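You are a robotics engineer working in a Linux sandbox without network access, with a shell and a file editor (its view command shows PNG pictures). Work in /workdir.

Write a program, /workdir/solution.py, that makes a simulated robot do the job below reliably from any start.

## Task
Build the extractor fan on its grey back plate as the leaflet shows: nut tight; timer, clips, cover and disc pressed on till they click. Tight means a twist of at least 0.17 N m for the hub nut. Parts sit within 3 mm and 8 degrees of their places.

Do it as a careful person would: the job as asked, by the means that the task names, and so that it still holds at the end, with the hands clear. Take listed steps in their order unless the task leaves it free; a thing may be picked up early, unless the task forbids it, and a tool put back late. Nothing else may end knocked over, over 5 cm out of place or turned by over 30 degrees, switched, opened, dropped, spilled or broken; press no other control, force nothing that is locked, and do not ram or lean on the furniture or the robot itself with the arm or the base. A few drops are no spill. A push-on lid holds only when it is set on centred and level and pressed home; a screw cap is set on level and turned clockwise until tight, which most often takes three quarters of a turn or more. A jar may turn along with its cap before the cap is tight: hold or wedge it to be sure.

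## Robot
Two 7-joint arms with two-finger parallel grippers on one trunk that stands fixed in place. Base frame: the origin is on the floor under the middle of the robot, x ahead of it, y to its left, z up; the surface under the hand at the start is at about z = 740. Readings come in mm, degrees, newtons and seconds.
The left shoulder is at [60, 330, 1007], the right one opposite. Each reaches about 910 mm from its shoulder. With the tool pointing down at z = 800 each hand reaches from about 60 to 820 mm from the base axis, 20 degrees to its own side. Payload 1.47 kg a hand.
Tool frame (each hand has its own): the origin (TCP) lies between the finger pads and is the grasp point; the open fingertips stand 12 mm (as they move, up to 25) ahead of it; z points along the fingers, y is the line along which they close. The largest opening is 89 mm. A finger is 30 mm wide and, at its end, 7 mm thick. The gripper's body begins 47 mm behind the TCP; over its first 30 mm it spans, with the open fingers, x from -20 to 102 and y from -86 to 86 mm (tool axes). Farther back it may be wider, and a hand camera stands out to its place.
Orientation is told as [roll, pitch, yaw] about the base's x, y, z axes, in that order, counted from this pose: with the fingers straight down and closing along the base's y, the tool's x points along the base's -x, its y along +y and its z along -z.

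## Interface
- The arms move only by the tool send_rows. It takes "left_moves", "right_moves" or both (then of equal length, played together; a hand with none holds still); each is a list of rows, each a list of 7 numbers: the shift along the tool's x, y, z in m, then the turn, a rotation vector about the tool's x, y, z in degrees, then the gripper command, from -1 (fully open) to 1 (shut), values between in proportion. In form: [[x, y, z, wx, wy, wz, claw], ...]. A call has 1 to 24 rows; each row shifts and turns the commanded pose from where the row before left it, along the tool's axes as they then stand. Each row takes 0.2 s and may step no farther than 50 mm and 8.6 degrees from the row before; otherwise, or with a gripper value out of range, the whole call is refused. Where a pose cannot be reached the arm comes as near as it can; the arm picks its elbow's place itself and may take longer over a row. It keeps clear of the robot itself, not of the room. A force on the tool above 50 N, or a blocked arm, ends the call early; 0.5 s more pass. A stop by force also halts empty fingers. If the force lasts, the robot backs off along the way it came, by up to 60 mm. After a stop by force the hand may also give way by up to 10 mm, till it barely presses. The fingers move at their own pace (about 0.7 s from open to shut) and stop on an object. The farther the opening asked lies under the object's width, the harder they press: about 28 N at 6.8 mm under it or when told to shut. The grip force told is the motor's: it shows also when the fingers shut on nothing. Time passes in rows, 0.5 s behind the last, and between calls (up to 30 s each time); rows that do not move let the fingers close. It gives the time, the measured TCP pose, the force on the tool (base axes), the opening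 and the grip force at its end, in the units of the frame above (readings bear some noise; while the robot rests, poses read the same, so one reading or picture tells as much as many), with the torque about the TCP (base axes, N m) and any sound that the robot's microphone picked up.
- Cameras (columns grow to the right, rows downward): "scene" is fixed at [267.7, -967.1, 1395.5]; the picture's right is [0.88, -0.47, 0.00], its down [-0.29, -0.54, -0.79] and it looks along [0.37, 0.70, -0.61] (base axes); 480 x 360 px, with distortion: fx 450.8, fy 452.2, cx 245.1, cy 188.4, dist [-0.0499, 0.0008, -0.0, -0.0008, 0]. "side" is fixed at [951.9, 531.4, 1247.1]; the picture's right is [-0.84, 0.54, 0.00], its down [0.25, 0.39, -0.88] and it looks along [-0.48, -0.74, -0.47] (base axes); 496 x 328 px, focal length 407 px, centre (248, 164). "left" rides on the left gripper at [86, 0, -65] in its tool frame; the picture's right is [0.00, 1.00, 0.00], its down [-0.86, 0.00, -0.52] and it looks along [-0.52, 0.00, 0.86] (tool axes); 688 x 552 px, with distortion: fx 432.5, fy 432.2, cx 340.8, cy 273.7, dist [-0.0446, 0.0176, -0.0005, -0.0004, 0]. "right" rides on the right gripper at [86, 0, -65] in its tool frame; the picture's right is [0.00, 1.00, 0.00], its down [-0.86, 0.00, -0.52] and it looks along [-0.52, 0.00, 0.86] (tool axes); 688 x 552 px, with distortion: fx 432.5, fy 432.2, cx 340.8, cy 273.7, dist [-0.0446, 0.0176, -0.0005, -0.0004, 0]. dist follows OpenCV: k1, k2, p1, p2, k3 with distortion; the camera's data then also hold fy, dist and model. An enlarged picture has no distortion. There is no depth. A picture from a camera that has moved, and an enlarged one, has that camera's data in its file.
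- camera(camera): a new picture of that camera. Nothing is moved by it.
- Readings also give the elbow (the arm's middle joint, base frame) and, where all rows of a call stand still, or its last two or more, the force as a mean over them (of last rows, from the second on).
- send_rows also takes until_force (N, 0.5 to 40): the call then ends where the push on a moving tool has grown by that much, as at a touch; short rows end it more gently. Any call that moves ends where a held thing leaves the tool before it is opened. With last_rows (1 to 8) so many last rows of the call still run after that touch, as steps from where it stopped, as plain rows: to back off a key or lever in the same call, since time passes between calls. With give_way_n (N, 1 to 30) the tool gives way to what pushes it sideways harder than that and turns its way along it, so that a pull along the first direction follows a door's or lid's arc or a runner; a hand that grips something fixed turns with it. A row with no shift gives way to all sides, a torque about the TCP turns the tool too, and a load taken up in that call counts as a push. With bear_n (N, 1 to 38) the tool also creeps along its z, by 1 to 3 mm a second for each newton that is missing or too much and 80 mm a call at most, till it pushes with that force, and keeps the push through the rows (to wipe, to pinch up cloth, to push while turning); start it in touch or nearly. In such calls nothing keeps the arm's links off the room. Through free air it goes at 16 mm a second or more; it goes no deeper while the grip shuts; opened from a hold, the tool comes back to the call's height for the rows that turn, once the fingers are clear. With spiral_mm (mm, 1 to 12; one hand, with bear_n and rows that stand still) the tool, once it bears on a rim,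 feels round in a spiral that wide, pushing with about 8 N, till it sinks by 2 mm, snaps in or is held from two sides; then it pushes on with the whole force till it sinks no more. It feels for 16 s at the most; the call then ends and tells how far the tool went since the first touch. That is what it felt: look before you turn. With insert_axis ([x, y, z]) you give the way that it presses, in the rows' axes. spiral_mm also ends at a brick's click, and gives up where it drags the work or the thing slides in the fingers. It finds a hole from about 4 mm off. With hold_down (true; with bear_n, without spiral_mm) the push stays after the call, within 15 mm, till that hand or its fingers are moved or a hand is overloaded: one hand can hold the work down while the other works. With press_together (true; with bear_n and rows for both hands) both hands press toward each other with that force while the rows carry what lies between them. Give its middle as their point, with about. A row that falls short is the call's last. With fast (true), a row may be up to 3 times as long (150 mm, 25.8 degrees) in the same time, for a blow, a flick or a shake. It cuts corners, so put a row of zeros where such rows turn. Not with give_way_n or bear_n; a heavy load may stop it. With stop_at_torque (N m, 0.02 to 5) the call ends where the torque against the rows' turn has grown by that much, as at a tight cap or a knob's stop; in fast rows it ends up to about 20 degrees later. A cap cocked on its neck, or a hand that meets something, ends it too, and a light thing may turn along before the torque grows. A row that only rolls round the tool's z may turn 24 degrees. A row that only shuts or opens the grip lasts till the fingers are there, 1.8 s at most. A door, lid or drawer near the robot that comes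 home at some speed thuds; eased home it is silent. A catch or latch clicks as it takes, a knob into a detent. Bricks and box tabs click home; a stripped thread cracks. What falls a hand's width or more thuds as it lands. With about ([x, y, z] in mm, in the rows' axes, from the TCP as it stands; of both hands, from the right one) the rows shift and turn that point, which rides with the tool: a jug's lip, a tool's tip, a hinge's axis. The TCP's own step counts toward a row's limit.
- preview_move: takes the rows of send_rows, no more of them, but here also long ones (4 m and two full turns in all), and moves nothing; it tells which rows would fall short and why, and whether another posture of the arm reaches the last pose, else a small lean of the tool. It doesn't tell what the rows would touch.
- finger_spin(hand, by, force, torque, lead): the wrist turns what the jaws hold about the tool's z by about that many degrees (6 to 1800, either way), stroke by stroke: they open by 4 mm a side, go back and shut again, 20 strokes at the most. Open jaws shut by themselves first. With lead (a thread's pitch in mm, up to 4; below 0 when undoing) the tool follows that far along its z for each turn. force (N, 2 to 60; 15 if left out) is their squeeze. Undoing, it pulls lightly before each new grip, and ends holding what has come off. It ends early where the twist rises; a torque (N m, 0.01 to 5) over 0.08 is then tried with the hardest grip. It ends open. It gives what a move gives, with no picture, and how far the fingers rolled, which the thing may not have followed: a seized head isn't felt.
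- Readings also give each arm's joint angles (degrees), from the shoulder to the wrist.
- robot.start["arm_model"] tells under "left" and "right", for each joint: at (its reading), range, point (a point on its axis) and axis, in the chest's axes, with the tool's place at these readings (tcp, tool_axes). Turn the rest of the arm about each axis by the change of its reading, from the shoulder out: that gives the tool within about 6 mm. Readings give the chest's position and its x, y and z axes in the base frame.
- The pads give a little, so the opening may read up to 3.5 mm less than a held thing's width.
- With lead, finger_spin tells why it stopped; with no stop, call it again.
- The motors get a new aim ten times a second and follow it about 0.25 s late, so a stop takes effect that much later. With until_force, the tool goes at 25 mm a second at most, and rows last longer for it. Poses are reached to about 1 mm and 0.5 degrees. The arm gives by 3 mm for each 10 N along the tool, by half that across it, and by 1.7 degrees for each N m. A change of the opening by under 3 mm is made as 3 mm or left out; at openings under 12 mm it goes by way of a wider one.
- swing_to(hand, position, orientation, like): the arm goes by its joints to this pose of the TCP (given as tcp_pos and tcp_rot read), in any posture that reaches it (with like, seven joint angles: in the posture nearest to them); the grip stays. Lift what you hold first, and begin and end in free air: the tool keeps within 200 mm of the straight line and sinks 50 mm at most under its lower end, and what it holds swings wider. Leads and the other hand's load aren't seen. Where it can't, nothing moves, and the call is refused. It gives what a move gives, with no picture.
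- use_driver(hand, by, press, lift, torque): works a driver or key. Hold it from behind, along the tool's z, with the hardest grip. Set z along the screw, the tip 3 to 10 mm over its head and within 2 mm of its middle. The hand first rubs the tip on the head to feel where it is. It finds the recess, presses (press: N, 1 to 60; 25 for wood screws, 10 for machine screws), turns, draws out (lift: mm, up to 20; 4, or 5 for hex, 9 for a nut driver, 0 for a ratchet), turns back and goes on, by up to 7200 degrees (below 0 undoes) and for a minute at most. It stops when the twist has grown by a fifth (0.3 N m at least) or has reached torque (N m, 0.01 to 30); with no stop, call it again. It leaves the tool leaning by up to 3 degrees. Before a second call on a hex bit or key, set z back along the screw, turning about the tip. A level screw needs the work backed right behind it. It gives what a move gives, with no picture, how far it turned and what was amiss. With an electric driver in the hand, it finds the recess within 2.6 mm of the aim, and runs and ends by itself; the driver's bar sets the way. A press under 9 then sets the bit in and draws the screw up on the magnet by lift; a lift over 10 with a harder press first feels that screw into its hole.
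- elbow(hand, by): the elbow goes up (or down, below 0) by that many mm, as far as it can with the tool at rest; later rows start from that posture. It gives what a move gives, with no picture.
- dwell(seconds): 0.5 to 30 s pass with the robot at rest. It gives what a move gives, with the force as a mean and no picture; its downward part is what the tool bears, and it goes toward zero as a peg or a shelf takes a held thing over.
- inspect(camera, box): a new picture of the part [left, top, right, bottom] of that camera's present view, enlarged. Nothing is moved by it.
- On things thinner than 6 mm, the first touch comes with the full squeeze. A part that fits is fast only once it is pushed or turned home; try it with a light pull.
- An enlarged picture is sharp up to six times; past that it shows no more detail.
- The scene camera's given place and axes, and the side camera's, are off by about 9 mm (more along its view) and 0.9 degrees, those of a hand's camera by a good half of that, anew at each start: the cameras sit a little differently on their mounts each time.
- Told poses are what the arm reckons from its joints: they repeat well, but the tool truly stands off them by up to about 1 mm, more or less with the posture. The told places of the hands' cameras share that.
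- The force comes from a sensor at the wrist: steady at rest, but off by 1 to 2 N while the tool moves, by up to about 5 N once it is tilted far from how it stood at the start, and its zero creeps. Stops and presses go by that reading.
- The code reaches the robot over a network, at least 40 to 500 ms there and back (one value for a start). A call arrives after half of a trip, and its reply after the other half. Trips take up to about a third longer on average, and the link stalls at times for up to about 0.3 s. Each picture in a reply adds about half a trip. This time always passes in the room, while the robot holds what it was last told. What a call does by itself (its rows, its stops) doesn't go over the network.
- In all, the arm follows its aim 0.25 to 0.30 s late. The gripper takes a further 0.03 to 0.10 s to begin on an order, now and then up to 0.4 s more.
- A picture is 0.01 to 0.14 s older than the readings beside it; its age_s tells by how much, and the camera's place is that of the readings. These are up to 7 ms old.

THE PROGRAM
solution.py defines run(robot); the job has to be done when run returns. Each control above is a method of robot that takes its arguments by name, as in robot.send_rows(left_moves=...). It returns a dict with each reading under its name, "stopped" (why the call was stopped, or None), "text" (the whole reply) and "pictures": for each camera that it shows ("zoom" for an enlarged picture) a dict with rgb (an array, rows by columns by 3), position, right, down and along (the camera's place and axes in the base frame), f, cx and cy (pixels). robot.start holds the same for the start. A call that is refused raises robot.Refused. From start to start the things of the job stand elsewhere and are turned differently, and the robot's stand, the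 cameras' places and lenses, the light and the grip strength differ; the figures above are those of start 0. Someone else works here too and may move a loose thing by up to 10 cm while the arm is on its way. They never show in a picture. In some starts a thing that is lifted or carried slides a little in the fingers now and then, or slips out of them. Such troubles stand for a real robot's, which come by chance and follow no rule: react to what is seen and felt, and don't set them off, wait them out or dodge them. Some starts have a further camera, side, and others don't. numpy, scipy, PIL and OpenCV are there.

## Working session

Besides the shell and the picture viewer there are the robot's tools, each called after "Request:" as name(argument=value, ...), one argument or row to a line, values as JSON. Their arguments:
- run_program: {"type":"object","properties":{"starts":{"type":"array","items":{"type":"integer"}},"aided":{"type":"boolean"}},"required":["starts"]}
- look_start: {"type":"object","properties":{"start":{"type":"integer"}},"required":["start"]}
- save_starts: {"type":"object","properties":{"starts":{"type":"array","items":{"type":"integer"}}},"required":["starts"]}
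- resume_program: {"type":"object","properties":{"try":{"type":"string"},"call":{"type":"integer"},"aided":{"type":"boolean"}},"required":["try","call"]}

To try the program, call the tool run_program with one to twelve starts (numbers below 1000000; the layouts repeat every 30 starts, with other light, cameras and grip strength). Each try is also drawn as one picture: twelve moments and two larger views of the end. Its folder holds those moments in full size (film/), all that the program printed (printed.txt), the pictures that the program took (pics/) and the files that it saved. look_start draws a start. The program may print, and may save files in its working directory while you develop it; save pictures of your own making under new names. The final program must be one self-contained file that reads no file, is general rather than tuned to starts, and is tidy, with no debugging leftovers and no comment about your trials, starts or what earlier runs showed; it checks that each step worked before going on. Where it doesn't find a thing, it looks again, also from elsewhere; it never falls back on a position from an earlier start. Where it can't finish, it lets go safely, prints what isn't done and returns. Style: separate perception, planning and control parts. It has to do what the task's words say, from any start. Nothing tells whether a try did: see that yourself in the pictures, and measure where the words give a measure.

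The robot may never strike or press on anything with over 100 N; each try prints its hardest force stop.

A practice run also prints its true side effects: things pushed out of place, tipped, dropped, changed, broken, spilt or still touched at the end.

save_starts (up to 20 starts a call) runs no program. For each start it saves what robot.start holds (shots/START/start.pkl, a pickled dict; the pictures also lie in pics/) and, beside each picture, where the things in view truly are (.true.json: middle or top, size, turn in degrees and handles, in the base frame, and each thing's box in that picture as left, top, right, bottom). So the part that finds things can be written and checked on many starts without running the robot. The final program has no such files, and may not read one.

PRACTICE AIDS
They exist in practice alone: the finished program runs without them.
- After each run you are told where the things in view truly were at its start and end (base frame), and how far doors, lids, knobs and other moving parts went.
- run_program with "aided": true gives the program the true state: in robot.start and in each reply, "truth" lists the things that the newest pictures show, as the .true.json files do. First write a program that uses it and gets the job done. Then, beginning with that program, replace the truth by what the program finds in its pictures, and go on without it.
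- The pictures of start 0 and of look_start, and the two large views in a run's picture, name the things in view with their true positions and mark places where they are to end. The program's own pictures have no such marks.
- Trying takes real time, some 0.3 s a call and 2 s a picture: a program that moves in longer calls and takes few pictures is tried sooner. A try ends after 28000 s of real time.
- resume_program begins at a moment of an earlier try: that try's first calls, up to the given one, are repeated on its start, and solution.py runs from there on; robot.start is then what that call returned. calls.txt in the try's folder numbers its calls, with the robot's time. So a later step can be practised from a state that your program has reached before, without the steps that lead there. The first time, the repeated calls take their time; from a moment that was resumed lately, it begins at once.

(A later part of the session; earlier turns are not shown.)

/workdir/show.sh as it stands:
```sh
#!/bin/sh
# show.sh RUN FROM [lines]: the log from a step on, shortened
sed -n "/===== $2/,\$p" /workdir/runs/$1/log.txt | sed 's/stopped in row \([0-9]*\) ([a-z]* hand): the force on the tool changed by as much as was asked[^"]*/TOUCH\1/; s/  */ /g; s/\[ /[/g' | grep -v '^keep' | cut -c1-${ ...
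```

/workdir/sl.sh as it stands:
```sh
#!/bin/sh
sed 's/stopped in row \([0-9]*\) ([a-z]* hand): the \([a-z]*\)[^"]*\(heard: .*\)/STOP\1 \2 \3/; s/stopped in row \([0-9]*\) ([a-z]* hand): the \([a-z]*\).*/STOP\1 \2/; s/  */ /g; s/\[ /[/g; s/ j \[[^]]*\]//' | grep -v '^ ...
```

View /workdir/runs/024_start0/film.png

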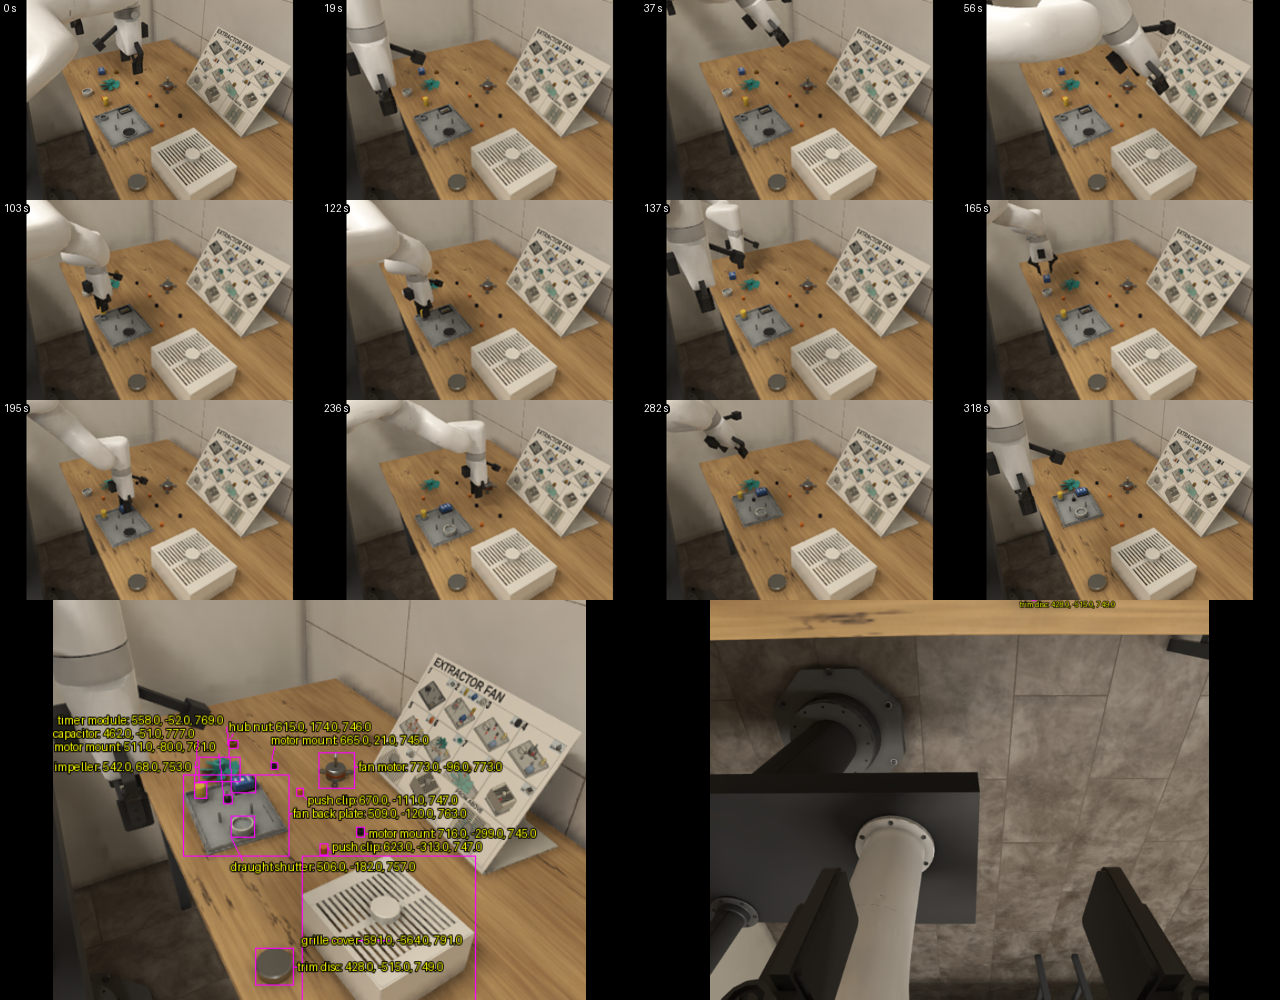

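```bash
cd /workdir && ./show.sh 024_start3 clip 75 | ./sl.sh 170
```

```text
===== clip
state 7 185
grasp clip 4.0 [-0. -0. 27.7 -173.87 -46.59 -0. ] -30
 . 286.8 r [454.7 -120.7 823.3] [0.2 -0.1 -149.9] F [-0.4 -0.3 0.6] T 0.01 g 27.2 0.1
 . 287.8 r [454.8 -120.8 823.5] [0.2 0. -149.9] F [-0.2 -0.3 0.6] T 0.01 g 27.2 0.0
refit clip [-0.91 -0.43 0.03 0. 0. 0. ] 0.76
 . 289.3 r [455.3 -120.5 796.9] [-0.1 0.1 -149.8] F [-0.3 -0.6 0.4] T 0.01 g 27.2 0.1
 . 291.1 r [454.8 -119.9 769. ] [-0.1 0.1 -149.9] F [0. -0.5 0.5] T 0.01 g 27.2 0.0
at grasp [0.04 -0.5 -0.34 0.1 0.1 -0.1 ]
 . 292.4 r [454.9 -119.8 769.1] [-0.1 0.1 -149.8] F [-0.2 -0.5 0.6] T 0.01 g 14.8 28.3
 . 293.6 r [454.8 -120.2 794.3] [-0.1 0.1 -149.8] F [-0.2 -0.2 0.5] T 0.01 g 14.8 27.9
 . 297.1 r [611.7 -253.4 814.6] [-0.1 0.3 -170.4] F [0. -0.6 0.4] T 0.0 g 14.8 28.1
 . 298.1 r [611.4 -253.5 814.7] [-0.1 0.2 -170.4] F [-0.2 -0.4 0.3] T 0.0 g 14.8 27.7
held clip [0.39 0.23 -0.76 -0.01 0.71 -0. ] 0.78
refit back plate [-0.34 0.03 0.14 0. 0. 0.02] 0.59
guide [0.13 -0.08 -0.05 0. 0. 0.02] 0.54
state overclip 197
 . 300.1 r [611. -253.3 800.7] [-0.1 -0.5 -170.4] F [0. -0.3 0.8] T 0.01 g 14.8 27.5
over seat [0.1 0.12 14.05 0.05 -0.1 -0.12]
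 . 301.9 r [611.3 -253.5 788.5] [-0.1 -0.5 -170.3] F [0.1 -0.6 1.2] T 0.0 g 14.8 27.5 TOUCH6
down [0.45 0.04 1.85 0.05 -0.1 -0.02]
 . 303.1 r [611. -253.5 788.4] [-0.1 -0.3 -170.3] F [0.1 -0.3 5.1] T 0.01 g 14.8 27.4
 . 304.4 r [611.4 -253.5 788.4] [-0.1 -0.1 -170.4] F [-1.1 -0.8 11.4] T 0.0 g 14.8 28.8
 . 305.6 r [611.8 -253.5 788.3] [-0.1 0. -170.3] F [-1.4 -0.5 15.8] T 0.01 g 14.8 27.9
 . 306.8 r [612.1 -253.6 788.2] [-0.2 -0.1 -170.4] F [-4.7 -0.7 21.5] T 0.0 g 14.8 27.9
 . 308.0 r [612.3 -253.6 785.8] [-0.1 0.2 -170.3] F [-3. 0. 21.7] T 0.01 g 14.8 28.1
 . 309.2 r [612.7 -253.6 784.4] [-0.2 0.2 -170.3] F [-4.2 0.1 25. ] T 0.01 g 14.8 28.1
 . 310.4 r [613.1 -253.5 782.9] [-0.1 0.3 -170.4] F [-4.2 -0.5 27.4] T 0.01 g 14.8 28.2
 . 311.8 r [611.3 -253.7 783.3] [-0.1 -0.6 -170.3] F [1.6 -0.1 0.7] T 0.01 g 14.8 28.4
TROUBLE the clip does not click
 . 314.7 r [609.5 -119.9 787.7] [-0.2 -0.8 -170. ] F [0. -0.5 0.3] T 0.01 g 14.8 27.4
 . 316.9 r [609.5 -120. 765.5] [-0.1 -0.8 -170. ] F [0.4 -0.2 0.8] T 0.01 g 14.8 28.5 TOUCH7
 . 318.1 r [609.5 -120.1 765.5] [-0.2 -0.8 -170. ] F [0.3 -0.2 0.6] T 0.0 g 23.2 0.0
 . 319.6 r [608.8 -119.8 820.5] [-0.1 -0.7 -170. ] F [0. -0.4 0.2] T 0.0 g 23.2 0.0
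===== clip
state 7 211
grasp clip 4.15 [-0. -0. 27.7 -142.8 -109.58 -0. ] -75
 . 322.5 r [609.6 -119.6 822.5] [0. 0.1 -125.4] F [-0.2 -0.5 0.4] T 0.0 g 26.4 0.1
 . 323.5 r [609.7 -119.6 822.4] [0. 0.1 -125.4] F [0. -0.4 0.4] T 0.0 g 26.4 0.1
refit clip [-1.82 -0.97 0.28 0. 0. 0. ] 0.73
 . 325.1 r [607.5 -120.4 796.2] [0. 0. -125.5] F [0. -0.4 0.4] T 0.0 g 26.4 0.0
 . 326.9 r [607.8 -121. 767.6] [0. 0. -125.4] F [0.2 -0.6 0. ] T 0.01 g 26.4 0.0
at grasp [-0.34 0.47 0.38 0. -0. 0.2 ]
 . 328.3 r [607.8 -121. 767.8] [0. 0. -125.4] F [0.3 -0.5 0.2] T 0.0 g 14.8 27.8
 . 329.5 r [607.3 -121.4 792.3] [0. 0. -125.4] F [-0.1 -0.6 0. ] T 0.0 g 14.8 27.9
 . 332.6 r [611. -253.1 815.2] [-0.1 -0.1 -170.5] F [-0.2 -0.4 0.1] T 0.0 g 14.8 28.3
 . 333.6 r [610.6 -253.5 815.1] [-0.1 -0.1 -170.5] F [-0.3 -0.6 -0.1] T 0.0 g 14.8 28.0
held clip [0.69 0.2 -1.2 0.06 0.64 -0. ] 0.78
refit back plate [-2.44 -0.19 -0.17 0. 0. 0.03] 0.58
guide [-0.27 -0.04 -0.15 0. 0. -0.05] 0.55
state overclip 223
 . 335.7 r [607.5 -253.9 799.7] [0.3 -0.4 -171. ] F [0.2 -0.6 0.2] T 0.0 g 14.8 27.8
over seat [-0. 0.32 14.37 0.17 -0.3 -0.27]
 . 337.7 r [607.6 -254.1 787.4] [-0.1 -0.8 -171. ] F [0.2 -0.7 0.9] T 0.0 g 14.8 27.9 TOUCH6
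down [-0. 0.2 2.06 -0.11 0.19 -0.28]
 . 338.9 r [607.5 -254.2 787.3] [-0.1 -0.5 -171. ] F [0.1 -0.5 4.9] T -0.01 g 14.8 28.1
 . 340.1 r [607.8 -254.2 787.2] [-0.1 -0.3 -171. ] F [-1.4 -0.7 11.5] T 0.0 g 14.8 27.6
 . 341.3 r [608.1 -254.2 787.2] [-0.1 -0.2 -171. ] F [-3.7 -0.2 16.8] T 0.0 g 14.8 28.1
 . 342.5 r [608.6 -254.4 787.2] [-0.1 -0.1 -171. ] F [-5.2 -0.9 21.7] T 0.0 g 14.8 28.1
 . 343.7 r [608.6 -254.3 785.9] [-0.2 0.2 -171. ] F [-3.9 -0.4 24. ] T 0.0 g 14.8 27.8
 . 344.9 r [608.9 -254.3 783.5] [-0.2 0.2 -171.1] F [-4.6 -0.5 26.2] T 0.0 g 14.8 27.3
 . 346.2 r [609.2 -254.3 782.9] [-0.1 0.2 -171.1] F [-6.1 -1.4 31.2] T 0.0 g 14.8 28.3
 . 347.4 r [609.3 -254.3 782.8] [-0.1 0.3 -171.1] F [-8.3 -0.5 36.4] T -0.01 g 14.8 28.4
 . 348.6 r [609.4 -254.3 782.8] [-0.1 0.5 -171.1] F [-9.5 -1.1 41.4] T 0.01 g 14.8 28.4
 . 349.8 r [609.6 -254.3 782.8] [-0.1 0.5 -171.1] F [-10.5 -1.3 43.4] T 0.0 g 14.8 28.0
 . 351.0 r [610. -254.5 782.6] [-0.2 0.5 -171.1] F [-11.5 -1.2 45.1] T 0.01 g 14.8 27.5
 . 352.8 r [607.8 -254.3 783.2] [0. -0.6 -171. ] F [1.1 -0.6 2. ] T 0.0 g 14.8 28.0
TROUBLE the clip does not click
 . 355.7 r [607.5 -120.4 785.7] [-0.1 -0.6 -170.9] F [0.1 -0.3 0.2] T 0.01 g 14.8 28.2
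 . 357.7 r [609.4 -119.8 765.2] [0. -0.6 -170.9] F [0.5 -0.4 0.4] T 0.01 g 14.8 27.8 TOUCH6
 . 358.9 r [609.3 -119.8 765.2] [0. -0.6 -170.9] F [0. -0.2 0.2] T 0.0 g 23.2 0.0
 . 360.3 r [608.5 -119.9 820.3] [0. -0.6 -170.9] F [0.1 -0.4 -0.1] T 0.0 g 23.2 0.1
===== clip
state 7 241
grasp clip 4.14 [0. -0. 27.7 -109.58 -142.8 -0. ] -105
```

```bash
cd /workdir && ./show.sh 024_start6 disc 45 | ./sl.sh 170; ./show.sh 024_start10 timer 42 | ./sl.sh 170
```

```text
===== disc
state 13 426
grasp disc 0.39 [0. -0. 25.6 -180. -0. -0. ] 120
 . 660.4 r [295.7 -424.2 820.1] [-0.2 -0.1 -180. ] F [0.5 1.2 0.5] T 0.02 g 67.7 0.0
 . 661.5 r [295.6 -424.2 819.9] [-0.1 0. -180. ] F [0.5 1.2 0.2] T 0.02 g 67.7 0.1
refit disc [-0.46 -1.02 0.32 0. 0. 0. ] 0.78
 . 663.3 r [295.4 -425.2 797.3] [-0.1 0. -180. ] F [0.6 1.1 0.2] T 0.02 g 67.7 0.0
 . 665.3 r [295.9 -424.5 765.5] [-0.1 0. -180. ] F [0.7 1.2 0.3] T 0.02 g 67.7 0.0
at grasp [0.32 -0.7 -0. 0.1 -0. -0. ]
 . 667.2 r [296. -424.6 765.7] [-0.1 0. -180. ] F [0.7 1.3 0.3] T 0.03 g 55.7 27.3
 . 668.5 r [295.6 -424.8 790.9] [-0.1 0. -180. ] F [0.4 1. 0.2] T 0.02 g 55.7 28.0
 . 672.2 r [454.2 -243. 888.3] [-0.3 -0.2 -164.8] F [0.7 1.1 0. ] T 0.02 g 55.7 27.8
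 . 673.3 r [454. -243.5 888.3] [-0.3 -0.2 -164.9] F [0.7 1. -0.1] T 0.02 g 55.7 27.6
held disc [-0.11 0.06 -0.2 0.15 0.06 -0. ] 0.83
refit back plate [0.12 0.02 -0.25 0. 0. -0.05] 0.6
guide [-0. -0.01 -0.02 0. 0. 0.01] 0.6
state overdisc 438
 . 675.3 r [453.6 -242.8 874. ] [0.5 0. -164.3] F [0.6 1.1 0. ] T 0.03 g 55.7 27.5
over seat [0.04 0.03 16.45 -0.45 -0.06 0.33]
 . 677.5 r [454. -242.9 858.6] [0.4 -0.1 -164.4] F [0.5 1. 0.9] T 0.02 g 55.7 28.3 TOUCH7
down [0.35 -0.13 1.05 -0.35 0.04 0.23]
 . 678.8 r [454. -243. 858.4] [0. 0. -164.4] F [0.3 1.1 5.3] T 0.02 g 55.7 28.0
 . 680.1 r [454. -242.8 858.3] [0. 0.1 -164.4] F [-0.7 0.2 10.7] T 0.02 g 55.7 28.0
 . 681.4 r [454.1 -242.9 858.1] [0. 0.3 -164.4] F [-3.9 0.6 18.5] T 0.0 g 55.7 27.4
 . 682.6 r [454.4 -242.8 857.1] [0.1 0.5 -164.4] F [-3.6 -0.5 21.4] T 0.03 g 55.7 27.3
 . 683.9 r [455.1 -242.8 854.7] [0.1 0.7 -164.4] F [-2.3 0.3 22.3] T 0.03 g 55.7 27.3
 . 685.2 r [455.2 -242.7 852.8] [0. 0.5 -164.3] F [-3.1 0.1 25.2] T 0.06 g 55.7 28.9 heard: snap
 . 686.5 r [454.3 -242.8 853.7] [0. -0.1 -164.4] F [0.9 1.4 2.8] T 0.02 g 55.7 27.1 heard: pop
fixed [0.67 0.07 -3.85 0.05 0.04 0.23]
 . 687.8 r [453.8 -243.1 852.4] [0. -0.1 -164.4] F [0.6 1.3 0.2] T 0.03 g 64.3 0.0
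 . 689.2 r [453.3 -243. 907. ] [0. -0.1 -164.4] F [0.4 1.1 -0.4] T 0.01 g 64.3 0.0
 . 690.4 r [453.5 -242.9 906.8] [0. -0.1 -164.4] F [0.7 1.4 -0.1] T 0.02 g 64.3 0.0
refit back plate [0.24 -0.47 0.42 0. 0. -0.1 ] 0.62
 . 694.1 r [298.6 -440.4 1059.8] [0.1 0.1 179.8] F [0.7 1.2 -0.1] T 0.02 g 64.3 0.0
===== timer
state 1 55
grasp timer 2.1 [-0. -0. 36.31 -127.28 127.28 0. ] 0
 . 109.1 r [540.1 160.4 831.6] [0.1 -0.2 141.8] F [0.1 0.1 -0.3] T -0.01 g 43.5 0.0
 . 110.2 r [540.6 160. 831.7] [0.1 -0.2 141.8] F [0.3 -0.2 -0.1] T -0.01 g 43.5 0.1
refit timer [0.63 1.8 -0.09 0. 0. 0.39] 0.9
 . 111.8 r [539.1 161.1 806.8] [0.2 -0.2 141.8] F [-0.1 -0.2 0.1] T 0.0 g 43.5 0.0
 . 113.7 r [539.5 161.6 776.9] [0.2 -0.2 141.8] F [0.2 -0.2 -0.1] T 0.0 g 43.5 0.2
at grasp [-0.31 -0.15 0.09 -0.2 -0.2 0.14]
 . 114.9 r [539.5 162. 776.8] [0. 0.2 141.9] F [-0.2 0. -0.4] T -0.02 g 32.0 28.4
 . 116.1 r [539.4 161.6 801.9] [0. 0.2 141.8] F [0.2 0. -0.5] T -0.01 g 32.0 27.8
 . 121.8 r [300.9 -129.1 858.2] [0.1 0. -91. ] F [0.1 0.8 0. ] T -0.01 g 32.0 28.2
 . 123.0 r [301.3 -129.7 805.7] [0.1 0.3 -91. ] F [-0.1 -0.3 -0.6] T 0.01 g 32.0 27.6
 . 124.0 r [301.4 -129.5 805.6] [0.2 0.3 -91. ] F [-0.1 -0.2 -0.4] T 0.01 g 32.0 28.4
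held timer [0.17 0.11 0.13 0.26 0.16 0.03] 0.86
refit back plate [-0.07 0.14 -0.33 0. 0. 0.08] 0.61
guide [0. 0. -0.01 0. 0. 0. ] 0.61
state overtimer 68
 . 125.6 r [300.5 -130.3 791.1] [0.1 0.3 -91.1] F [-0.1 0.2 -0.6] T 0.0 g 32.0 27.6
 . 126.6 r [301. -129. 791.1] [0. -0.2 -90.5] F [0. 0.2 -0.3] T 0.01 g 32.0 27.4
 . 127.6 r [299.9 -128.7 791.2] [0. -0.2 -90.5] F [0.1 0.4 -0.3] T 0.0 g 32.0 27.8
 . 128.6 r [300.3 -129.6 791.8] [0.6 0.2 -91. ] F [-0.1 0. -0.5] T 0.01 g 32.0 27.8
over seat [-0.27 0.35 10.86 -0.16 0.34 -0.15]
 . 129.9 r [300.7 -129.1 787.6] [0.6 0.2 -91.1] F [-0.7 0.1 0.3] T -0.01 g 32.0 28.1 TOUCH4
down [-0.66 -0.16 6.66 -0.16 0.34 -0.25]
 . 131.3 r [300.1 -128.8 805.7] [0.2 0. -90.6] F [-0.1 0.1 -0.5] T 0.0 g 32.0 27.4
 . 132.3 r [300.1 -128.9 805.6] [0.2 0. -90.6] F [-0.2 0.2 -0.4] T 0.0 g 32.0 28.3
held timer [-0.06 0.02 0.05 0.13 -0.01 0.1 ] 0.85
refit back plate [-0.41 -0.01 -0.01 0. 0. -0.19] 0.61
guide [0. 0. -0. 0. 0. 0.] 0.62
state overtimer 77
 . 134.0 r [301. -128.8 791.7] [0.2 0. -90.6] F [0.2 -0.2 -0.1] T 0.0 g 32.0 27.4
over seat [-0.07 -0.03 10.71 0.05 -0.18 0.34]
 . 135.4 r [301. -129. 787.6] [0.2 0.1 -91. ] F [-0.3 0. 1.6] T -0.01 g 32.0 27.6 TOUCH4
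down [-0.08 0.11 6.61 -0.05 -0.18 -0.06]
 . 136.8 r [300.1 -129.5 806. ] [0.2 0. -91. ] F [-0.1 0.1 -0.2] T 0.0 g 32.0 27.3
 . 137.8 r [300.1 -129.6 805.9] [0.2 0. -91. ] F [0. 0.3 -0.1] T 0.0 g 32.0 27.4
held timer [-0.04 -0.04 -0. 0. 0.09 0.12] 0.86
refit back plate [0.02 0.11 0.12 0. 0. 0.13] 0.61
guide [0. -0. 0. 0. 0. 0.] 0.61
state overtimer 83
 . 139.7 r [300.5 -129.5 791.9] [0.7 -0.1 -90.5] F [-0.3 0. -0.3] T 0.0 g 32.0 28.3
```

```bash
cd /workdir && grep -n "left the tool\|slipped" runs/*/log.txt | cut -c1-330; tail -32 runs/024_start10/log.txt | ./sl.sh 200; cat runs/024_start10/printed.txt | tail -12
```

```text
runs/015_start1/log.txt:159:   . 205.1 r [477.7 -59.2 768.6] [  -0.2    0.1 -134.8] F [-0.1  0.1  0.1] T -0.01 g 14.4 2.3 j [-38.  30. -33.] stopped in row 3 (right hand): the held thing left the tool; the commanded pose is now the measured one
runs/015_start1/log.txt:184:   . 229.0 r [239.4  64.5 767.7] [   0.1    0.2 -104.8] F [-0.3  0.1 -0.1] T 0.0 g 14.4 1.8 j [-32.  18. -23.] stopped in row 3 (right hand): the held thing left the tool; the commanded pose is now the measured one
runs/024_start10/log.txt:366:   . 295.5 r [304.9 -63.3 806.3] [  0.4   0.3 -91.1] F [ 0.  -0.2 -0.2] T 0.01 g 0.0 22.8 j [ -8.  -1. -41.] stopped in row 5 (right hand): the held thing left the tool; the commanded pose is now the measured one
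runs/024_start10/log.txt:367:TROUBLE the timer has slipped out of the fingers
 . 274.8 r [302.8 -124.6 804.4] [-0.3 -0.2 -91.7] F [-0.2 -0.2 -0.2] T 0.01 g 32.0 28.1
 . 275.8 r [302.6 -124.7 804.3] [-0.3 -0.2 -91.7] F [-0.3 -0.2 -0.2] T 0.01 g 32.0 27.7
held timer [0.06 0.03 -0.04 0.04 0.03 -0.05] 0.86
refit back plate [0.82 -0.16 0.18 0. 0. 0.02] 0.6
guide [0. -0. 0.01 0. 0. 0. ] 0.6
state overtimer 212
 . 277.4 r [301. -124.8 790.7] [0.2 0. -91.6] F [0.2 0. -0.3] T 0.01 g 32.0 27.6
over seat [-0.22 0.05 10.33 -0.13 0.35 0.1 ]
 . 278.7 r [301.3 -124.5 786.7] [0.2 0. -91.6] F [0. -0.4 0.2] T 0.0 g 32.0 27.8 STOP4 force
down [-0.51 -0.26 6.33 -0.13 0.35 0.1 ]
TROUBLE the timer does not go into its place
 . 281.0 r [309.7 -0.5 795.7] [-0.1 -0.4 -91.6] F [-0.2 -0.2 -0.4] T 0.01 g 32.0 28.2
 . 283.1 r [309.9 -0.9 776.1] [-0.3 -0.2 -91.7] F [-0.1 -0.3 0.6] T 0.02 g 32.0 27.7 STOP7 force
 . 284.3 r [309.8 -0.4 776.1] [-0.3 -0.2 -91.7] F [-0.2 -0.1 -0.1] T 0.03 g 40.0 0.0
 . 285.7 r [309.6 -1. 831. ] [-0.2 -0.2 -91.7] F [0. 0.1 -0.1] T 0.02 g 40.0 0.1
===== timer
state 1 218
grasp timer 1.92 [-0. -0. 36.31 -127.28 127.28 0. ] 0
 . 287.0 r [309.7 -0.7 831.1] [-0.3 -0.2 -91.7] F [0. -0.1 -0.3] T 0.02 g 44.0 0.1
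 . 288.0 r [309.7 -0.7 831.1] [-0.3 -0.2 -91.7] F [0.1 -0.2 0.1] T 0.02 g 44.0 0.1
refit timer [0.12 -0.39 0.11 0. 0. 0.09] 0.92
 . 289.6 r [309.6 -0.8 806.5] [-0.1 0.3 -91.7] F [-0.1 -0.1 -0.4] T 0.02 g 44.0 0.0
 . 291.6 r [309.9 -0.3 776.7] [-0.1 0.4 -91.7] F [-0.1 -0.1 0.1] T 0.01 g 44.0 0.1
at grasp [0.19 0.25 -0.28 0.1 0.4 0. ]
 . 292.8 r [309.3 -0.5 777.4] [0.4 0.2 -91.6] F [-0.2 0. 0. ] T 0.01 g 32.0 27.5
 . 294.0 r [309. -1.1 802.4] [0.4 0.2 -91.6] F [-0.4 0. -0.5] T 0.0 g 32.0 27.8
 . 295.5 r [304.9 -63.3 806.3] [0.4 0.3 -91.1] F [0. -0.2 -0.2] T 0.01 g 0.0 22.8 STOP5 held
TROUBLE the timer has slipped out of the fingers
 . 299.6 r [300.2 -439.9 1060. ] [-0.1 0. 179.9] F [-0.2 0. -0.4] T 0.01 g 0.0 22.9
  File "solution.py", line 1443, in run
    job.rest(arm)
    ~~~~~~~~^^^^^
  File "solution.py", line 1180, in rest
    self.go_over(arm, target)
    ~~~~~~~~~~~~^^^^^^^^^^^^^
  File "solution.py", line 1173, in go_over
    stopped = arm.follow(plan_route(arm.side, arm.tool, target, points, self.others(arm.load)))
  File "solution.py", line 1048, in follow
    raise Trouble(f'the {self.load.kind.name} has slipped out of the fingers')
<run_path>.Trouble: the timer has slipped out of the fingers
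```

View /workdir/runs/024_start10/film.png

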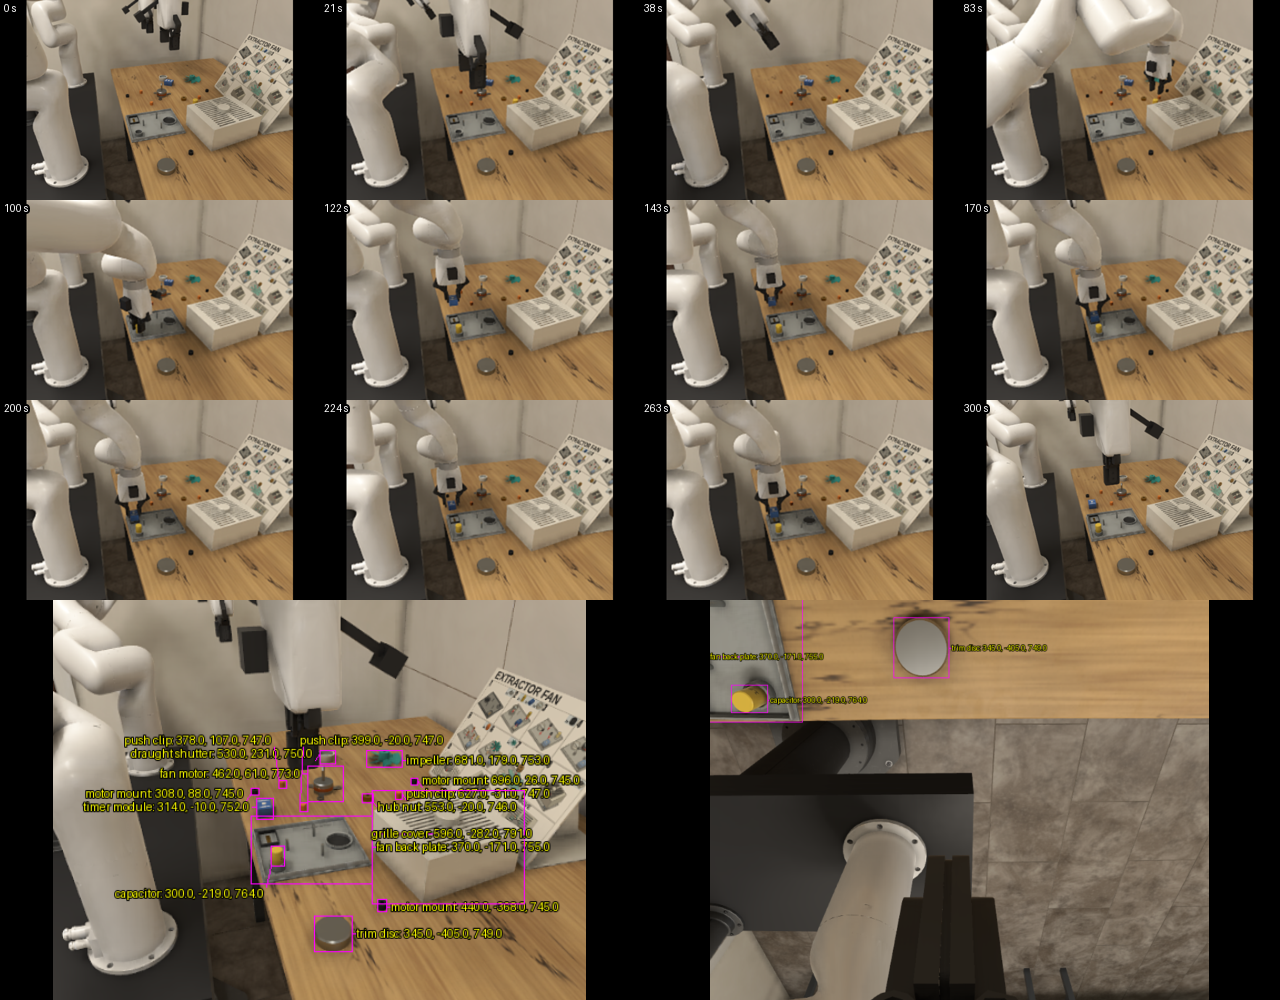

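```bash
cd /workdir && ./sm.sh 024; grep -h "^held" runs/0[12]*/log.txt | awk '{print}' | python3 -c "
import sys,re
for l in sys.stdin:
    n=[float(x) for x in re.findall(r'-?\d+\.?\d*',l)]
    if max(map(abs,n[:3]))>1.3 or max(map(abs,n[3:6]))>1.3 or n[6]<.45: print(l.strip())
"; ls runs
```

```text
## /workdir/runs/024_start0 Stopped: the back plate is nowhere to be seen. Not done: the mount. Not done: the mount. 
 cal1.0 cal0.99 weak-leaflet0.42 | capac: d12.8 d12.3 d-0.5 | timer: fetch-left-t0 !!the fingers missed the timer!! | timer: fetch-left-t0 refit-time0.00 !!the timer is not where it was!! | timer: d6.4 d6.0 snap@18 | shutt: d-0.9 | mount: d22.8 d12.9 refit-back0.14 !!the back plate is not where it was!!
## /workdir/runs/024_start10 Stopped: the timer has slipped out of the fingers. Not done: the timer. Not done: the shutter. 
 cal0.97 cal0.99 weak-clip0.41 | capac: refit-capa0.41 d12.2 d-0.8 | timer: d6.7 d6.6 d6.5 !!the timer does not go into its place!! | timer: held[-1.44, 0.19, -0.29, 0.27, 0.12, -0.03, 0.85] d6.8 d6.8 d6.5 !!the timer does not go into its place!! | timer: d6.5 d6.6 d6.8 !!the timer does not go into its place!! | timer: d6.9 d6.5 d6.7 !!the timer does not go into its place!! | timer: d6.6 d7.1 d6.3 !!the timer does not go into its place!! | timer: LEFT !!the timer has slipped out of the fingers!!
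## /workdir/runs/024_start3 Stopped: the clip does not click. Not done: the clip. Not done: the clip. 
 cal0.99 cal0.99 | capac: d0.9 | timer: d5.5 snap@16 | shutt: d-0.0 | mount: d23.6 d-0.2 | mount: d0.1 | mount: d22.6 d22.4 d-0.5 | motor: d0.3 | clip: d1.9 !!the clip does not click!! | clip: d2.1 !!the clip does not click!! | clip: d1.9 !!the clip does not click!! | clip: d1.8 !!the clip does not click!! | clip: d1.9 !!the clip does not click!! | clip: d2.1 !!the clip does not click!!
## /workdir/runs/024_start6 
 cal0.98 cal0.97 weak-motor0.42 | capac: d-0.2 | timer: refit-back0.45 d7.4 d4.2 snap@12 | shutt: d0.0 | mount: d21.9 d15.0 held[-0.55, -0.37, -0.06, 0.01, -0.27, 0.0, 0.49] d14.6 d14.2 d21.5 d13.8 !!the mount does not go into its place!! | mount: d22.0 d-0.5 | mount: d22.7 d-0.4 | mount: d22.5 d-0.5 | motor: d0.1 | clip: d1.8 snap@20 | clip: d2.1 snap@17 | clip: d1.6 snap@20 | impel: d-0.2 | nut: d7.0 T0.33 turned2159.61 T0.41 refit-back0.23 MOVED | cover: d2.0 snap@20 | disc: d1.1 snap@25 pop@3
held mount [-0.15  0.82  0.04 -0.01 -0.01 -0.  ] 0.19
held timer [-1.44  0.19 -0.29  0.27  0.12 -0.03] 0.85
003_start0
004_start0
005_start0
006_start0
007_start0
008_start0
009_start0
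010_start0
011_start0
011_start1
012_start10
012_start12
012_start18
012_start27
012_start28
012_start3
012_start6
013_start1
014_start1
015_start1
016_start1
017_start1
018_start1
019_start1
020_start1
021_start1
022_start1
023_start1
024_start0
024_start10
024_start3
024_start6
```

```bash
cd /workdir && ls runs/024_start6/pics | wc -l; ls runs/024_start6/pics | head -12; head -c 1500 runs/024_start6/calls.txt; awk '{print $3}' runs/024_start6/calls.txt | sort | uniq -c | sort -rn | head; du -sh runs; df -h /workdir | tail -1; nproc
```

```text
198
000_left.json
000_left.png
000_right.json
000_right.png
000_scene.json
000_scene.png
000_side.json
000_side.png
006_left.json
006_left.png
007_zoom.json
007_zoom.png
1 3.1 s swing_to
2 7.6 s swing_to
3 8.9 s send_rows
4 10.0 s dwell
5 10.1 s camera
6 10.3 s inspect
7 10.5 s inspect
8 12.2 s dwell
9 12.3 s camera
10 15.5 s send_rows
11 16.6 s dwell
12 16.7 s camera
13 20.7 s send_rows
14 21.8 s dwell
15 21.9 s camera
16 25.1 s send_rows
17 26.2 s dwell
18 26.4 s camera
19 29.1 s swing_to
20 32.4 s send_rows
21 34.6 s send_rows
22 35.7 s dwell
23 35.8 s camera
24 36.0 s inspect
25 36.2 s inspect
26 37.9 s dwell
27 38.0 s camera
28 41.1 s send_rows
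29 42.3 s dwell
30 42.4 s camera
31 47.3 s send_rows
32 48.5 s dwell
33 48.6 s camera
34 51.7 s send_rows
35 52.9 s dwell
36 53.0 s camera
37 89.6 s send_rows
38 90.7 s dwell
39 90.8 s camera
40 91.0 s inspect
41 92.5 s send_rows
42 94.8 s send_rows
43 96.3 s send_rows
44 97.6 s send_rows
45 101.8 s send_rows
46 102.9 s dwell
47 103.0 s camera
48 103.2 s inspect
49 104.8 s send_rows
50 105.9 s send_rows
51 107.0 s send_rows
52 108.1 s send_rows
53 110.4 s send_rows
54 111.7 s send_rows
55 113.1 s send_rows
56 114.2 s dwell
57 114.4 s camera
58 120.1 s send_rows
59 121.2 s dwell
60 121.3 s camera
61 121.5 s inspect
62 123.0 s send_rows
63 125.1 s send_rows
64 126.4 s send_rows
65 127.7 s send_rows
66 133.3 s send_rows
67 134.2 s send_rows
68 135.3 s dwell
69 135.4 s camera
70 135.6 s inspect
71 137.4 s send_rows
72 138.5 s send_rows
73 139.6 s send_rows
74 140.7 s send_rows
75 141.9 s send_rows
76 143.4 s send_rows
77 144.5 s dwell
78 144.7 s camera
79 145.1 s inspect
80 146.7 s send_rows
81 147.7     452 s
1.2G	runs
/dev/vda        252G  2.8G   79G   4% /
2
```

```bash
cd /workdir && ls runs/024_start6/*.jpg | tr '\n' ' ' | sed 's/runs.024_start6.//g'; cat mont.py; cat dev/d5.py
```

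```text
k001_survey_leaflet.jpg k002_refit_capacitor.jpg k003_held_capacitor.jpg k004_refit_plate.jpg k005_refit_plate.jpg k006_refit_timer.jpg k007_held_timer.jpg k008_refit_plate.jpg k009_held_timer.jpg k010_refit_plate.jpg k011_refit_plate.jpg k012_refit_shutter.jpg k013_held_shutter.jpg k014_refit_plate.jpg k015_refit_plate.jpg k016_refit_mount.jpg k017_held_mount.jpg k018_refit_plate.jpg k019_held_mount.jpg k020_refit_plate.jpg k021_held_mount.jpg k022_refit_plate.jpg k023_refit_mount.jpg k024_held_mount.jpg k025_refit_plate.jpg k026_refit_plate.jpg k027_refit_mount.jpg k028_held_mount.jpg k029_refit_plate.jpg k030_refit_plate.jpg k031_refit_mount.jpg k032_held_mount.jpg k033_refit_plate.jpg k034_refit_plate.jpg k035_refit_motor.jpg k036_held_motor.jpg k037_refit_plate.jpg k038_refit_plate.jpg k039_refit_clip.jpg k040_held_clip.jpg k041_refit_plate.jpg k042_refit_plate.jpg k043_refit_clip.jpg k044_held_clip.jpg k045_refit_plate.jpg k046_refit_plate.jpg k047_refit_clip.jpg k048_held_clip.jpg k049_refit_plate.jpg k050_refit_plate.jpg k051_refit_impeller.jpg k052_held_impeller.jpg k053_refit_plate.jpg k054_refit_plate.jpg k055_refit_nut.jpg k056_held_nut.jpg k057_refit_plate.jpg k058_refit_plate.jpg k059_refit_plate.jpg k060_refit_cover.jpg k061_held_cover.jpg k062_refit_plate.jpg k063_refit_disc.jpg k064_held_disc.jpg k065_refit_plate.jpg k066_refit_plate.jpg import sys,cv2,numpy as np
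def mont(fs,out,cols=3,scale=1.0):
    ims=[cv2.imread(f) if isinstance(f,str) else f for f in fs]
    ims=[cv2.resize(i,None,fx=scale,fy=scale,interpolation=cv2.INTER_AREA if scale<1 else cv2.INTER_CUBIC) for i in ims]
    h=max(i.shape[0] for i in ims); w=max(i.shape[1] for i in ims)
    rows=(len(ims)+cols-1)//cols
    W=np.zeros((rows*h,cols*w,3),np.uint8)
    for k,i in enumerate(ims):
        W[(k//cols)*h:(k//cols)*h+i.shape[0],(k%cols)*w:(k%cols)*w+i.shape[1]]=i
        if isinstance(fs[k],str): cv2.putText(W,fs[k].split('/')[-1][:-4],((k%cols)*w+3,(k//cols)*h+14),0,0.5,(0,255,255),1)
    cv2.imwrite(out,W)
if __name__=='__main__':
    mont(sys.argv[3:],'/workdir/pics/m.png',int(sys.argv[1]),float(sys.argv[2]))
import sys,glob,pickle; sys.path.insert(0,'..')
from lib import *
import lib
from mont import mont
K={k.name:k for k in KINDS}
def load(f):
    V,T,O=pickle.load(open(f,'rb')); views=[]
    for j,fo,c,tool,gap,cam in V:
        views.append(View(dict(rgb=cv2.imdecode(j,1),f=fo,cx=c[0],cy=c[1]),tool,gap,inv(tool)@cam))
    return views,[Thing(K[n],p) for n,p in T],[Thing(K[n],p) for n,p in O]
def pk(j): return j[:j.rindex('/')+5]+'.pkl'
def overlay(v,things,others=()):
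    im=v.rgb[...,::-1].copy()
    for t in things:
        for u in v.edges(t.kind.shape,t.place,[o for o in others if o is not t])[1]: cv2.circle(im,(int(u[0]*16),int(u[1]*16)),14,(0,255,0),-1,cv2.LINE_AA,4)
    return im
if __name__=='__main__':
    D=np.arange(-10,5,.1); Z=np.arange(-1,18,.1); H=np.zeros((2,len(Z),len(D))); N=np.zeros(2)
    from d2 import surveys,tplace
    L=[]
    for j in sorted(glob.glob('../runs/01[567]*/k0[012]*_refit_plate.jpg')):
        V,T,O=load(pk(j)); L+=[(v,T[0].place) for v in V]
    for name,V,t,_ in surveys():
        x=[x for x in t if x['name']=='fan back plate'][0]
        for v in V:
            if v.shows(v.project(tplace(x)[:3,3])[0],60):
                p=refit(Thing(PLATE,tplace(x)),[v],[],4)
                if p.score>.5: L.append((v,p.place))
    print(len(L))
    for v,P in L:
        g=np.sqrt(sum((cv2.Sobel(v.tone,cv2.CV_32F,*o)**2).sum(2) for o in((1,0),(0,1))))/8
        for ax in(0,1):
          for s in(-1,1):
            for a in np.linspace(-.85,.85,12):
                d,z=np.meshgrid(D,Z); p=np.zeros(d.shape+(3,)); p[...,ax]=s*((100,85)[ax]+d); p[...,1-ax]=a*(100,85)[1-ax]; p[...,2]=z
                q=carry(P,p); uv=v.project(q)[0]
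                if not v.shows(uv).all() or v.hidden(q[[0,-1,0,-1],[0,0,-1,-1]],[]).any(): continue
                e=carry(inv(P),v.camera[:3,3]); out=int(s*e[ax]>(100,85)[ax])
                H[out]+=np.minimum(sample(g,uv),8); N[out]+=1
    print(N); ims=[]
    for h in (H[0]/N[0],H[1]/N[1],H[0]/N[0]+H[1]/N[1]):
        im=cv2.applyColorMap((255*(h-h.min())/np.ptp(h)).astype(np.uint8)[::-1],cv2.COLORMAP_JET); im=cv2.resize(im,None,fx=4,fy=4)
        for d in range(-10,5): cv2.putText(im,str(d),(int((d+10)*40)-5,750),0,.45,(255,255,255)); cv2.line(im,(int((d+10)*40),0),(int((d+10)*40),730),(255,255,255),1) if d%2==0 else 0
        for z in range(0,18,2): cv2.putText(im,str(z),(0,int(760-(z+1)*40)),0,.45,(255,255,255)); cv2.line(im,(20,int(760-(z+1)*40)),(600,int(760-(z+1)*40)),(255,255,255),1)
        ims.append(im)
    mont(ims,'../pics/m.png',3,1)
```

```bash
cd /workdir && ./show.sh 024_start6 nut 100 | ./sl.sh 150 | sed -n '14,24p;52,100p'
```

```text
held nut [-0.04 0.06 -0.1 0.11 0.04 -0. ] 0.82
refit back plate [0.12 0.45 -0.02 0. 0. -0.08] 0.58
guide [0.13 0.2 0.11 0. 0. 0.02] 0.77
state overnut 315
 . 481.4 r [451.9 -243.1 852.5] [-0.1 0. -179.6] F [0.2 1.1 -0.2] T 0.02 g 24.7 27.7
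over seat [0.03 -0.11 13.56 0.08 -0.15 0.05]
 . 483.0 r [451.9 -242.9 845.9] [-0.1 0. -179.6] F [0.1 1.3 0.2] T 0.03 g 24.7 27.9 TOUCH4
down [-0.14 -0.01 6.96 0.08 -0.15 0.05]
fixed [-0.14 -0.01 6.96 0.08 -0.15 0.05]
 . 483.9 r [451.9 -242.9 845.9] [-0.1 0. -179.6] F [-0.7 1.3 2.4] T 0.02 g 24.7 28.1
 . 485.5 r [452.5 -242.8 845.6] [0.1 -0.1 72.5] F [0.2 2.8 3.2] T 0.05 g 24.7 28.5
 . 527.7 r [452. -242.9 843.2] [-0.1 -0.3 72.5] F [0.5 2.2 3.1] T 0.03 g 24.7 27.7
stroke 4 1067.94
 . 529.0 r [451.8 -242.8 842.1] [-0.1 -0.3 72.4] F [0.4 1.3 0.1] T 0.02 g 31.9 0.1
 . 531.9 r [452.3 -242.7 842.2] [0. 0.1 -47.2] F [0.3 1.1 0.1] T 0.01 g 31.9 0.0
 . 532.8 r [452.2 -242.6 842.1] [-0.1 0.1 -47.5] F [0.4 1.2 0.1] T 0.02 g 31.9 0.0
 . 534.0 r [452.2 -242.7 842. ] [0. 0.2 -47.5] F [0.3 0.7 0.1] T 0.01 g 24.0 27.4
 . 534.9 r [452.2 -242.7 841.9] [0. 0.2 -47.5] F [-0.7 0.5 2.6] T 0.01 g 24.0 28.6
 . 539.0 r [452.1 -243.1 841.1] [0. -0.3 72.3] F [0.7 0.9 0. ] T 0.03 g 24.0 28.2
stroke 5 1308.01
 . 540.3 r [452.1 -243.1 841.1] [0. -0.2 72.3] F [0.4 1.2 0. ] T 0.01 g 31.9 0.0
 . 543.1 r [452.3 -242.9 841.2] [-0.1 0.3 -47.4] F [0.5 1.1 0.5] T 0.02 g 31.9 0.0
 . 544.0 r [451.6 -242.7 841.5] [-0.1 0.3 -47.5] F [0.2 1.1 0.1] T 0.02 g 31.9 0.1
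 . 545.3 r [451.8 -242.6 841.6] [-0.1 0.3 -47.5] F [0.7 1.5 0.1] T 0.02 g 24.7 27.6
 . 546.2 r [451.8 -242.6 841.6] [-0.1 0.3 -47.5] F [-0.4 1.2 2.6] T 0.02 g 24.7 28.0
 . 549.6 r [451.6 -243.4 840.7] [0. -0.2 72.6] F [0.4 0.7 3.4] T 0.04 g 24.7 28.3
stroke 6 1547.95
 . 550.9 r [452.1 -243.2 840.1] [0. -0.2 72.5] F [0.2 1.2 0. ] T 0.02 g 31.7 0.1
 . 553.6 r [452.3 -242.7 840.4] [0.2 0.4 -47.2] F [0.2 1.4 -0.2] T 0.02 g 31.7 0.1
 . 554.5 r [452.1 -242.8 840.5] [0.1 0.4 -47.4] F [0.3 1.3 -0.1] T 0.03 g 31.7 0.0
 . 555.8 r [452.1 -242.8 840.5] [0.1 0.4 -47.5] F [-0.2 0.9 0.1] T 0.03 g 24.7 27.9
 . 556.6 r [452.1 -242.8 840.5] [0.1 0.4 -47.5] F [-0.7 0.9 2.3] T 0.03 g 24.7 27.6
 . 563.7 r [452.3 -242.7 839.8] [0.1 -0.2 126.9] F [0.5 1.3 0. ] T 0.05 g 24.7 28.2
 . 565.8 r [452.2 -242.7 839.6] [0.1 -0.2 72.8] F [0.5 1.2 0.1] T -0.01 g 24.7 27.5
stroke 7 1787.91
 . 567.1 r [452.2 -242.7 839.6] [0.1 -0.2 72.8] F [0.4 1.2 0. ] T 0.02 g 31.9 0.0
 . 569.8 r [452.1 -243.2 839.4] [-0.1 0.3 -47. ] F [0.3 1. 0. ] T 0.02 g 31.9 0.0
 . 570.6 r [451.8 -243. 840.5] [-0.1 0.3 -47.3] F [0.4 1.1 0. ] T 0.02 g 31.9 0.1
 . 571.9 r [452. -243. 840.6] [-0.1 0.3 -47.3] F [0.9 1.3 0.1] T 0.02 g 24.0 28.0
 . 572.8 r [452.2 -242.9 840.6] [-0.2 0.3 -47.3] F [-1. 1. 4.4] T 0.0 g 24.0 28.3
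 . 579.9 r [452.2 -242.6 840. ] [-0.1 -0.1 126.7] F [-0.6 1.2 2.9] T 0.04 g 24.0 27.5
 . 581.9 r [452.5 -242.6 839.8] [0. -0.2 72.2] F [-0.3 1.1 2.8] T 0.06 g 24.0 28.0
stroke 8 2028.19
 . 583.2 r [452.7 -242.5 838.9] [0. -0.2 72.2] F [0.3 1.4 0. ] T 0.02 g 31.9 0.1
 . 586.1 r [452.4 -242.6 839. ] [-0.1 0. -47.4] F [0.3 1.3 0. ] T 0.02 g 31.9 0.0
 . 587.0 r [452.3 -243. 838.9] [-0.1 0.1 -47.7] F [0.3 1.3 -0.2] T 0.02 g 31.9 0.1
 . 588.2 r [452.5 -242.9 839. ] [-0.2 0.1 -47.7] F [0.7 1.8 0.1] T 0.02 g 24.7 28.3
 . 589.1 r [452.6 -242.8 839. ] [-0.3 0.1 -47.7] F [0.2 1.7 2.6] T 0.03 g 24.7 28.5
 . 593.3 r [452.2 -242.9 838.2] [-0.2 0. -179. ] F [0.2 1.6 1. ] T -0.07 g 24.5 27.4 STOP18 torque
stroke 9 2159.61
 . 594.2 r [452.3 -242.9 838.2] [-0.2 0.1 -178.8] F [-0.7 0.4 6. ] T 0.0 g 24.5 27.5
 . 595.2 r [452.5 -242.9 838. ] [-0.3 0.3 176.9] F [0.5 1.4 5.2] T 0.33 g 24.5 27.7
 . 596.0 r [452.4 -242.9 837.7] [-0.4 0.2 171.9] F [0.8 1.3 4.4] T 0.29 g 24.7 28.1
 . 596.9 r [452.1 -243.3 837.2] [-0.3 0.1 166.6] F [0. 1.6 4.9] T 0.21 g 24.7 27.5
 . 597.9 r [451.9 -243.3 836.9] [-0.4 0.5 161.5] F [0.5 1.4 4.6] T 0.17 g 24.7 27.6
 . 598.9 r [451.5 -242.6 836.9] [-0.3 0.1 156.6] F [-0.3 2.7 3.4] T 0.03 g 24.5 27.6
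 . 599.7 r [451.9 -242.8 836.8] [-0.3 0.2 151.7] F [0.4 2.1 3.3] T 0.06 g 24.0 27.4
twists [0.33]
 . 601.0 r [451.3 -243.8 834.8] [-0.3 -0.3 151.2] F [0.2 1.4 -0.2] T 0.02 g 31.9 0.0
 . 602.1 r [450.5 -243.4 834.8] [-0.3 0. -167.3] F [0.5 1.4 0. ] T 0.02 g 31.9 0.0
```

```bash
cd /workdir && ./show.sh 024_start6 nut 130 | ./sl.sh 150 | sed -n '100,122p'; grep -A3 "^moved" runs/024_start6/log.txt | head -3 | cut -c1-150;  grep "^found back" runs/024_start6/log.txt; cat runs/024_start6/printed.txt | cut -c1-300 | head -30
```

```text
 . 602.1 r [450.5 -243.4 834.8] [-0.3 0. -167.3] F [0.5 1.4 0. ] T 0.02 g 31.9 0.0
 . 603.0 r [450.7 -243.5 838.9] [-0.3 0.1 -167.4] F [0.3 1.4 0.1] T 0.01 g 31.9 0.1
 . 604.2 r [450.8 -243.5 839.1] [-0.3 0.1 -167.4] F [0.4 1.5 0.2] T 0.01 g 24.5 28.3
stroke 10 2159.61
 . 605.1 r [450.8 -243.5 839.1] [-0.3 0.2 -167.4] F [-0.7 0.1 5.8] T 0.02 g 24.5 28.3
 . 606.0 r [451.4 -243.5 839.1] [-0.2 0.5 -172.2] F [0.6 1.9 5. ] T 0.05 g 24.0 28.1
 . 606.9 r [451.3 -243.3 838.8] [-0.1 0.4 -176.7] F [0.4 1.6 4.6] T 0.25 g 24.0 27.9
 . 607.9 r [451.5 -243.4 838.7] [-0.2 0.4 178.4] F [0.6 1.1 5. ] T 0.32 g 24.0 28.0
 . 608.8 r [451.4 -243.3 838.7] [-0.3 0.4 173.3] F [0.3 1. 5.5] T 0.41 g 24.0 27.6
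 . 609.7 r [451.4 -243.3 838.7] [-0.4 0.2 168.4] F [0.4 1.2 5.2] T 0.33 g 24.0 28.3
 . 610.5 r [451.5 -243.2 838.6] [-0.3 0.3 163.3] F [0.5 0.8 5.2] T 0.26 g 24.5 28.2
twists [0.33, 0.41]
 . 612.2 r [451.5 -243.2 838.6] [-0.3 0.2 163.2] F [0.5 1.2 0.1] T 0.02 g 32.4 0.0
 . 613.7 r [449.9 -243.8 891. ] [-0.4 0.3 162.7] F [0.4 1.2 0.1] T 0.02 g 32.4 0.1
 . 615.0 r [449.7 -243.7 890.7] [-0.3 0.2 162.7] F [0.6 1.2 0. ] T 0.02 g 32.4 0.0
refit back plate [0.5 0.62 0.29 0. 0. -2.99] 0.23
moved back plate [452.71 -243.34 740.28 -0. -0. -104.78] 0.57
===== cover
state 12 397
 . 620.6 r [483.2 -242.7 911.9] [-0.1 -0.3 -179.7] F [0.5 1.2 0. ] T 0.02 g 88.8 0.1
 . 621.8 r [482.9 -242.8 911.8] [-0.1 -0.3 -179.8] F [0.4 1.2 0. ] T 0.02 g 88.8 0.0
refit back plate [-0.42 -0.11 -0.33 0. 0. 0.17] 0.58
guide [-0.21 0.02 -0.25 0. 0. -0.17] 0.51
moved back plate [ 452.71 -243.34  740.28   -0.     -0.   -104.78] 0.57
===== cover
state 12 397
found back plate [ 450.88 -245.48  740.4     0.      0.    -89.37] 0.54
```

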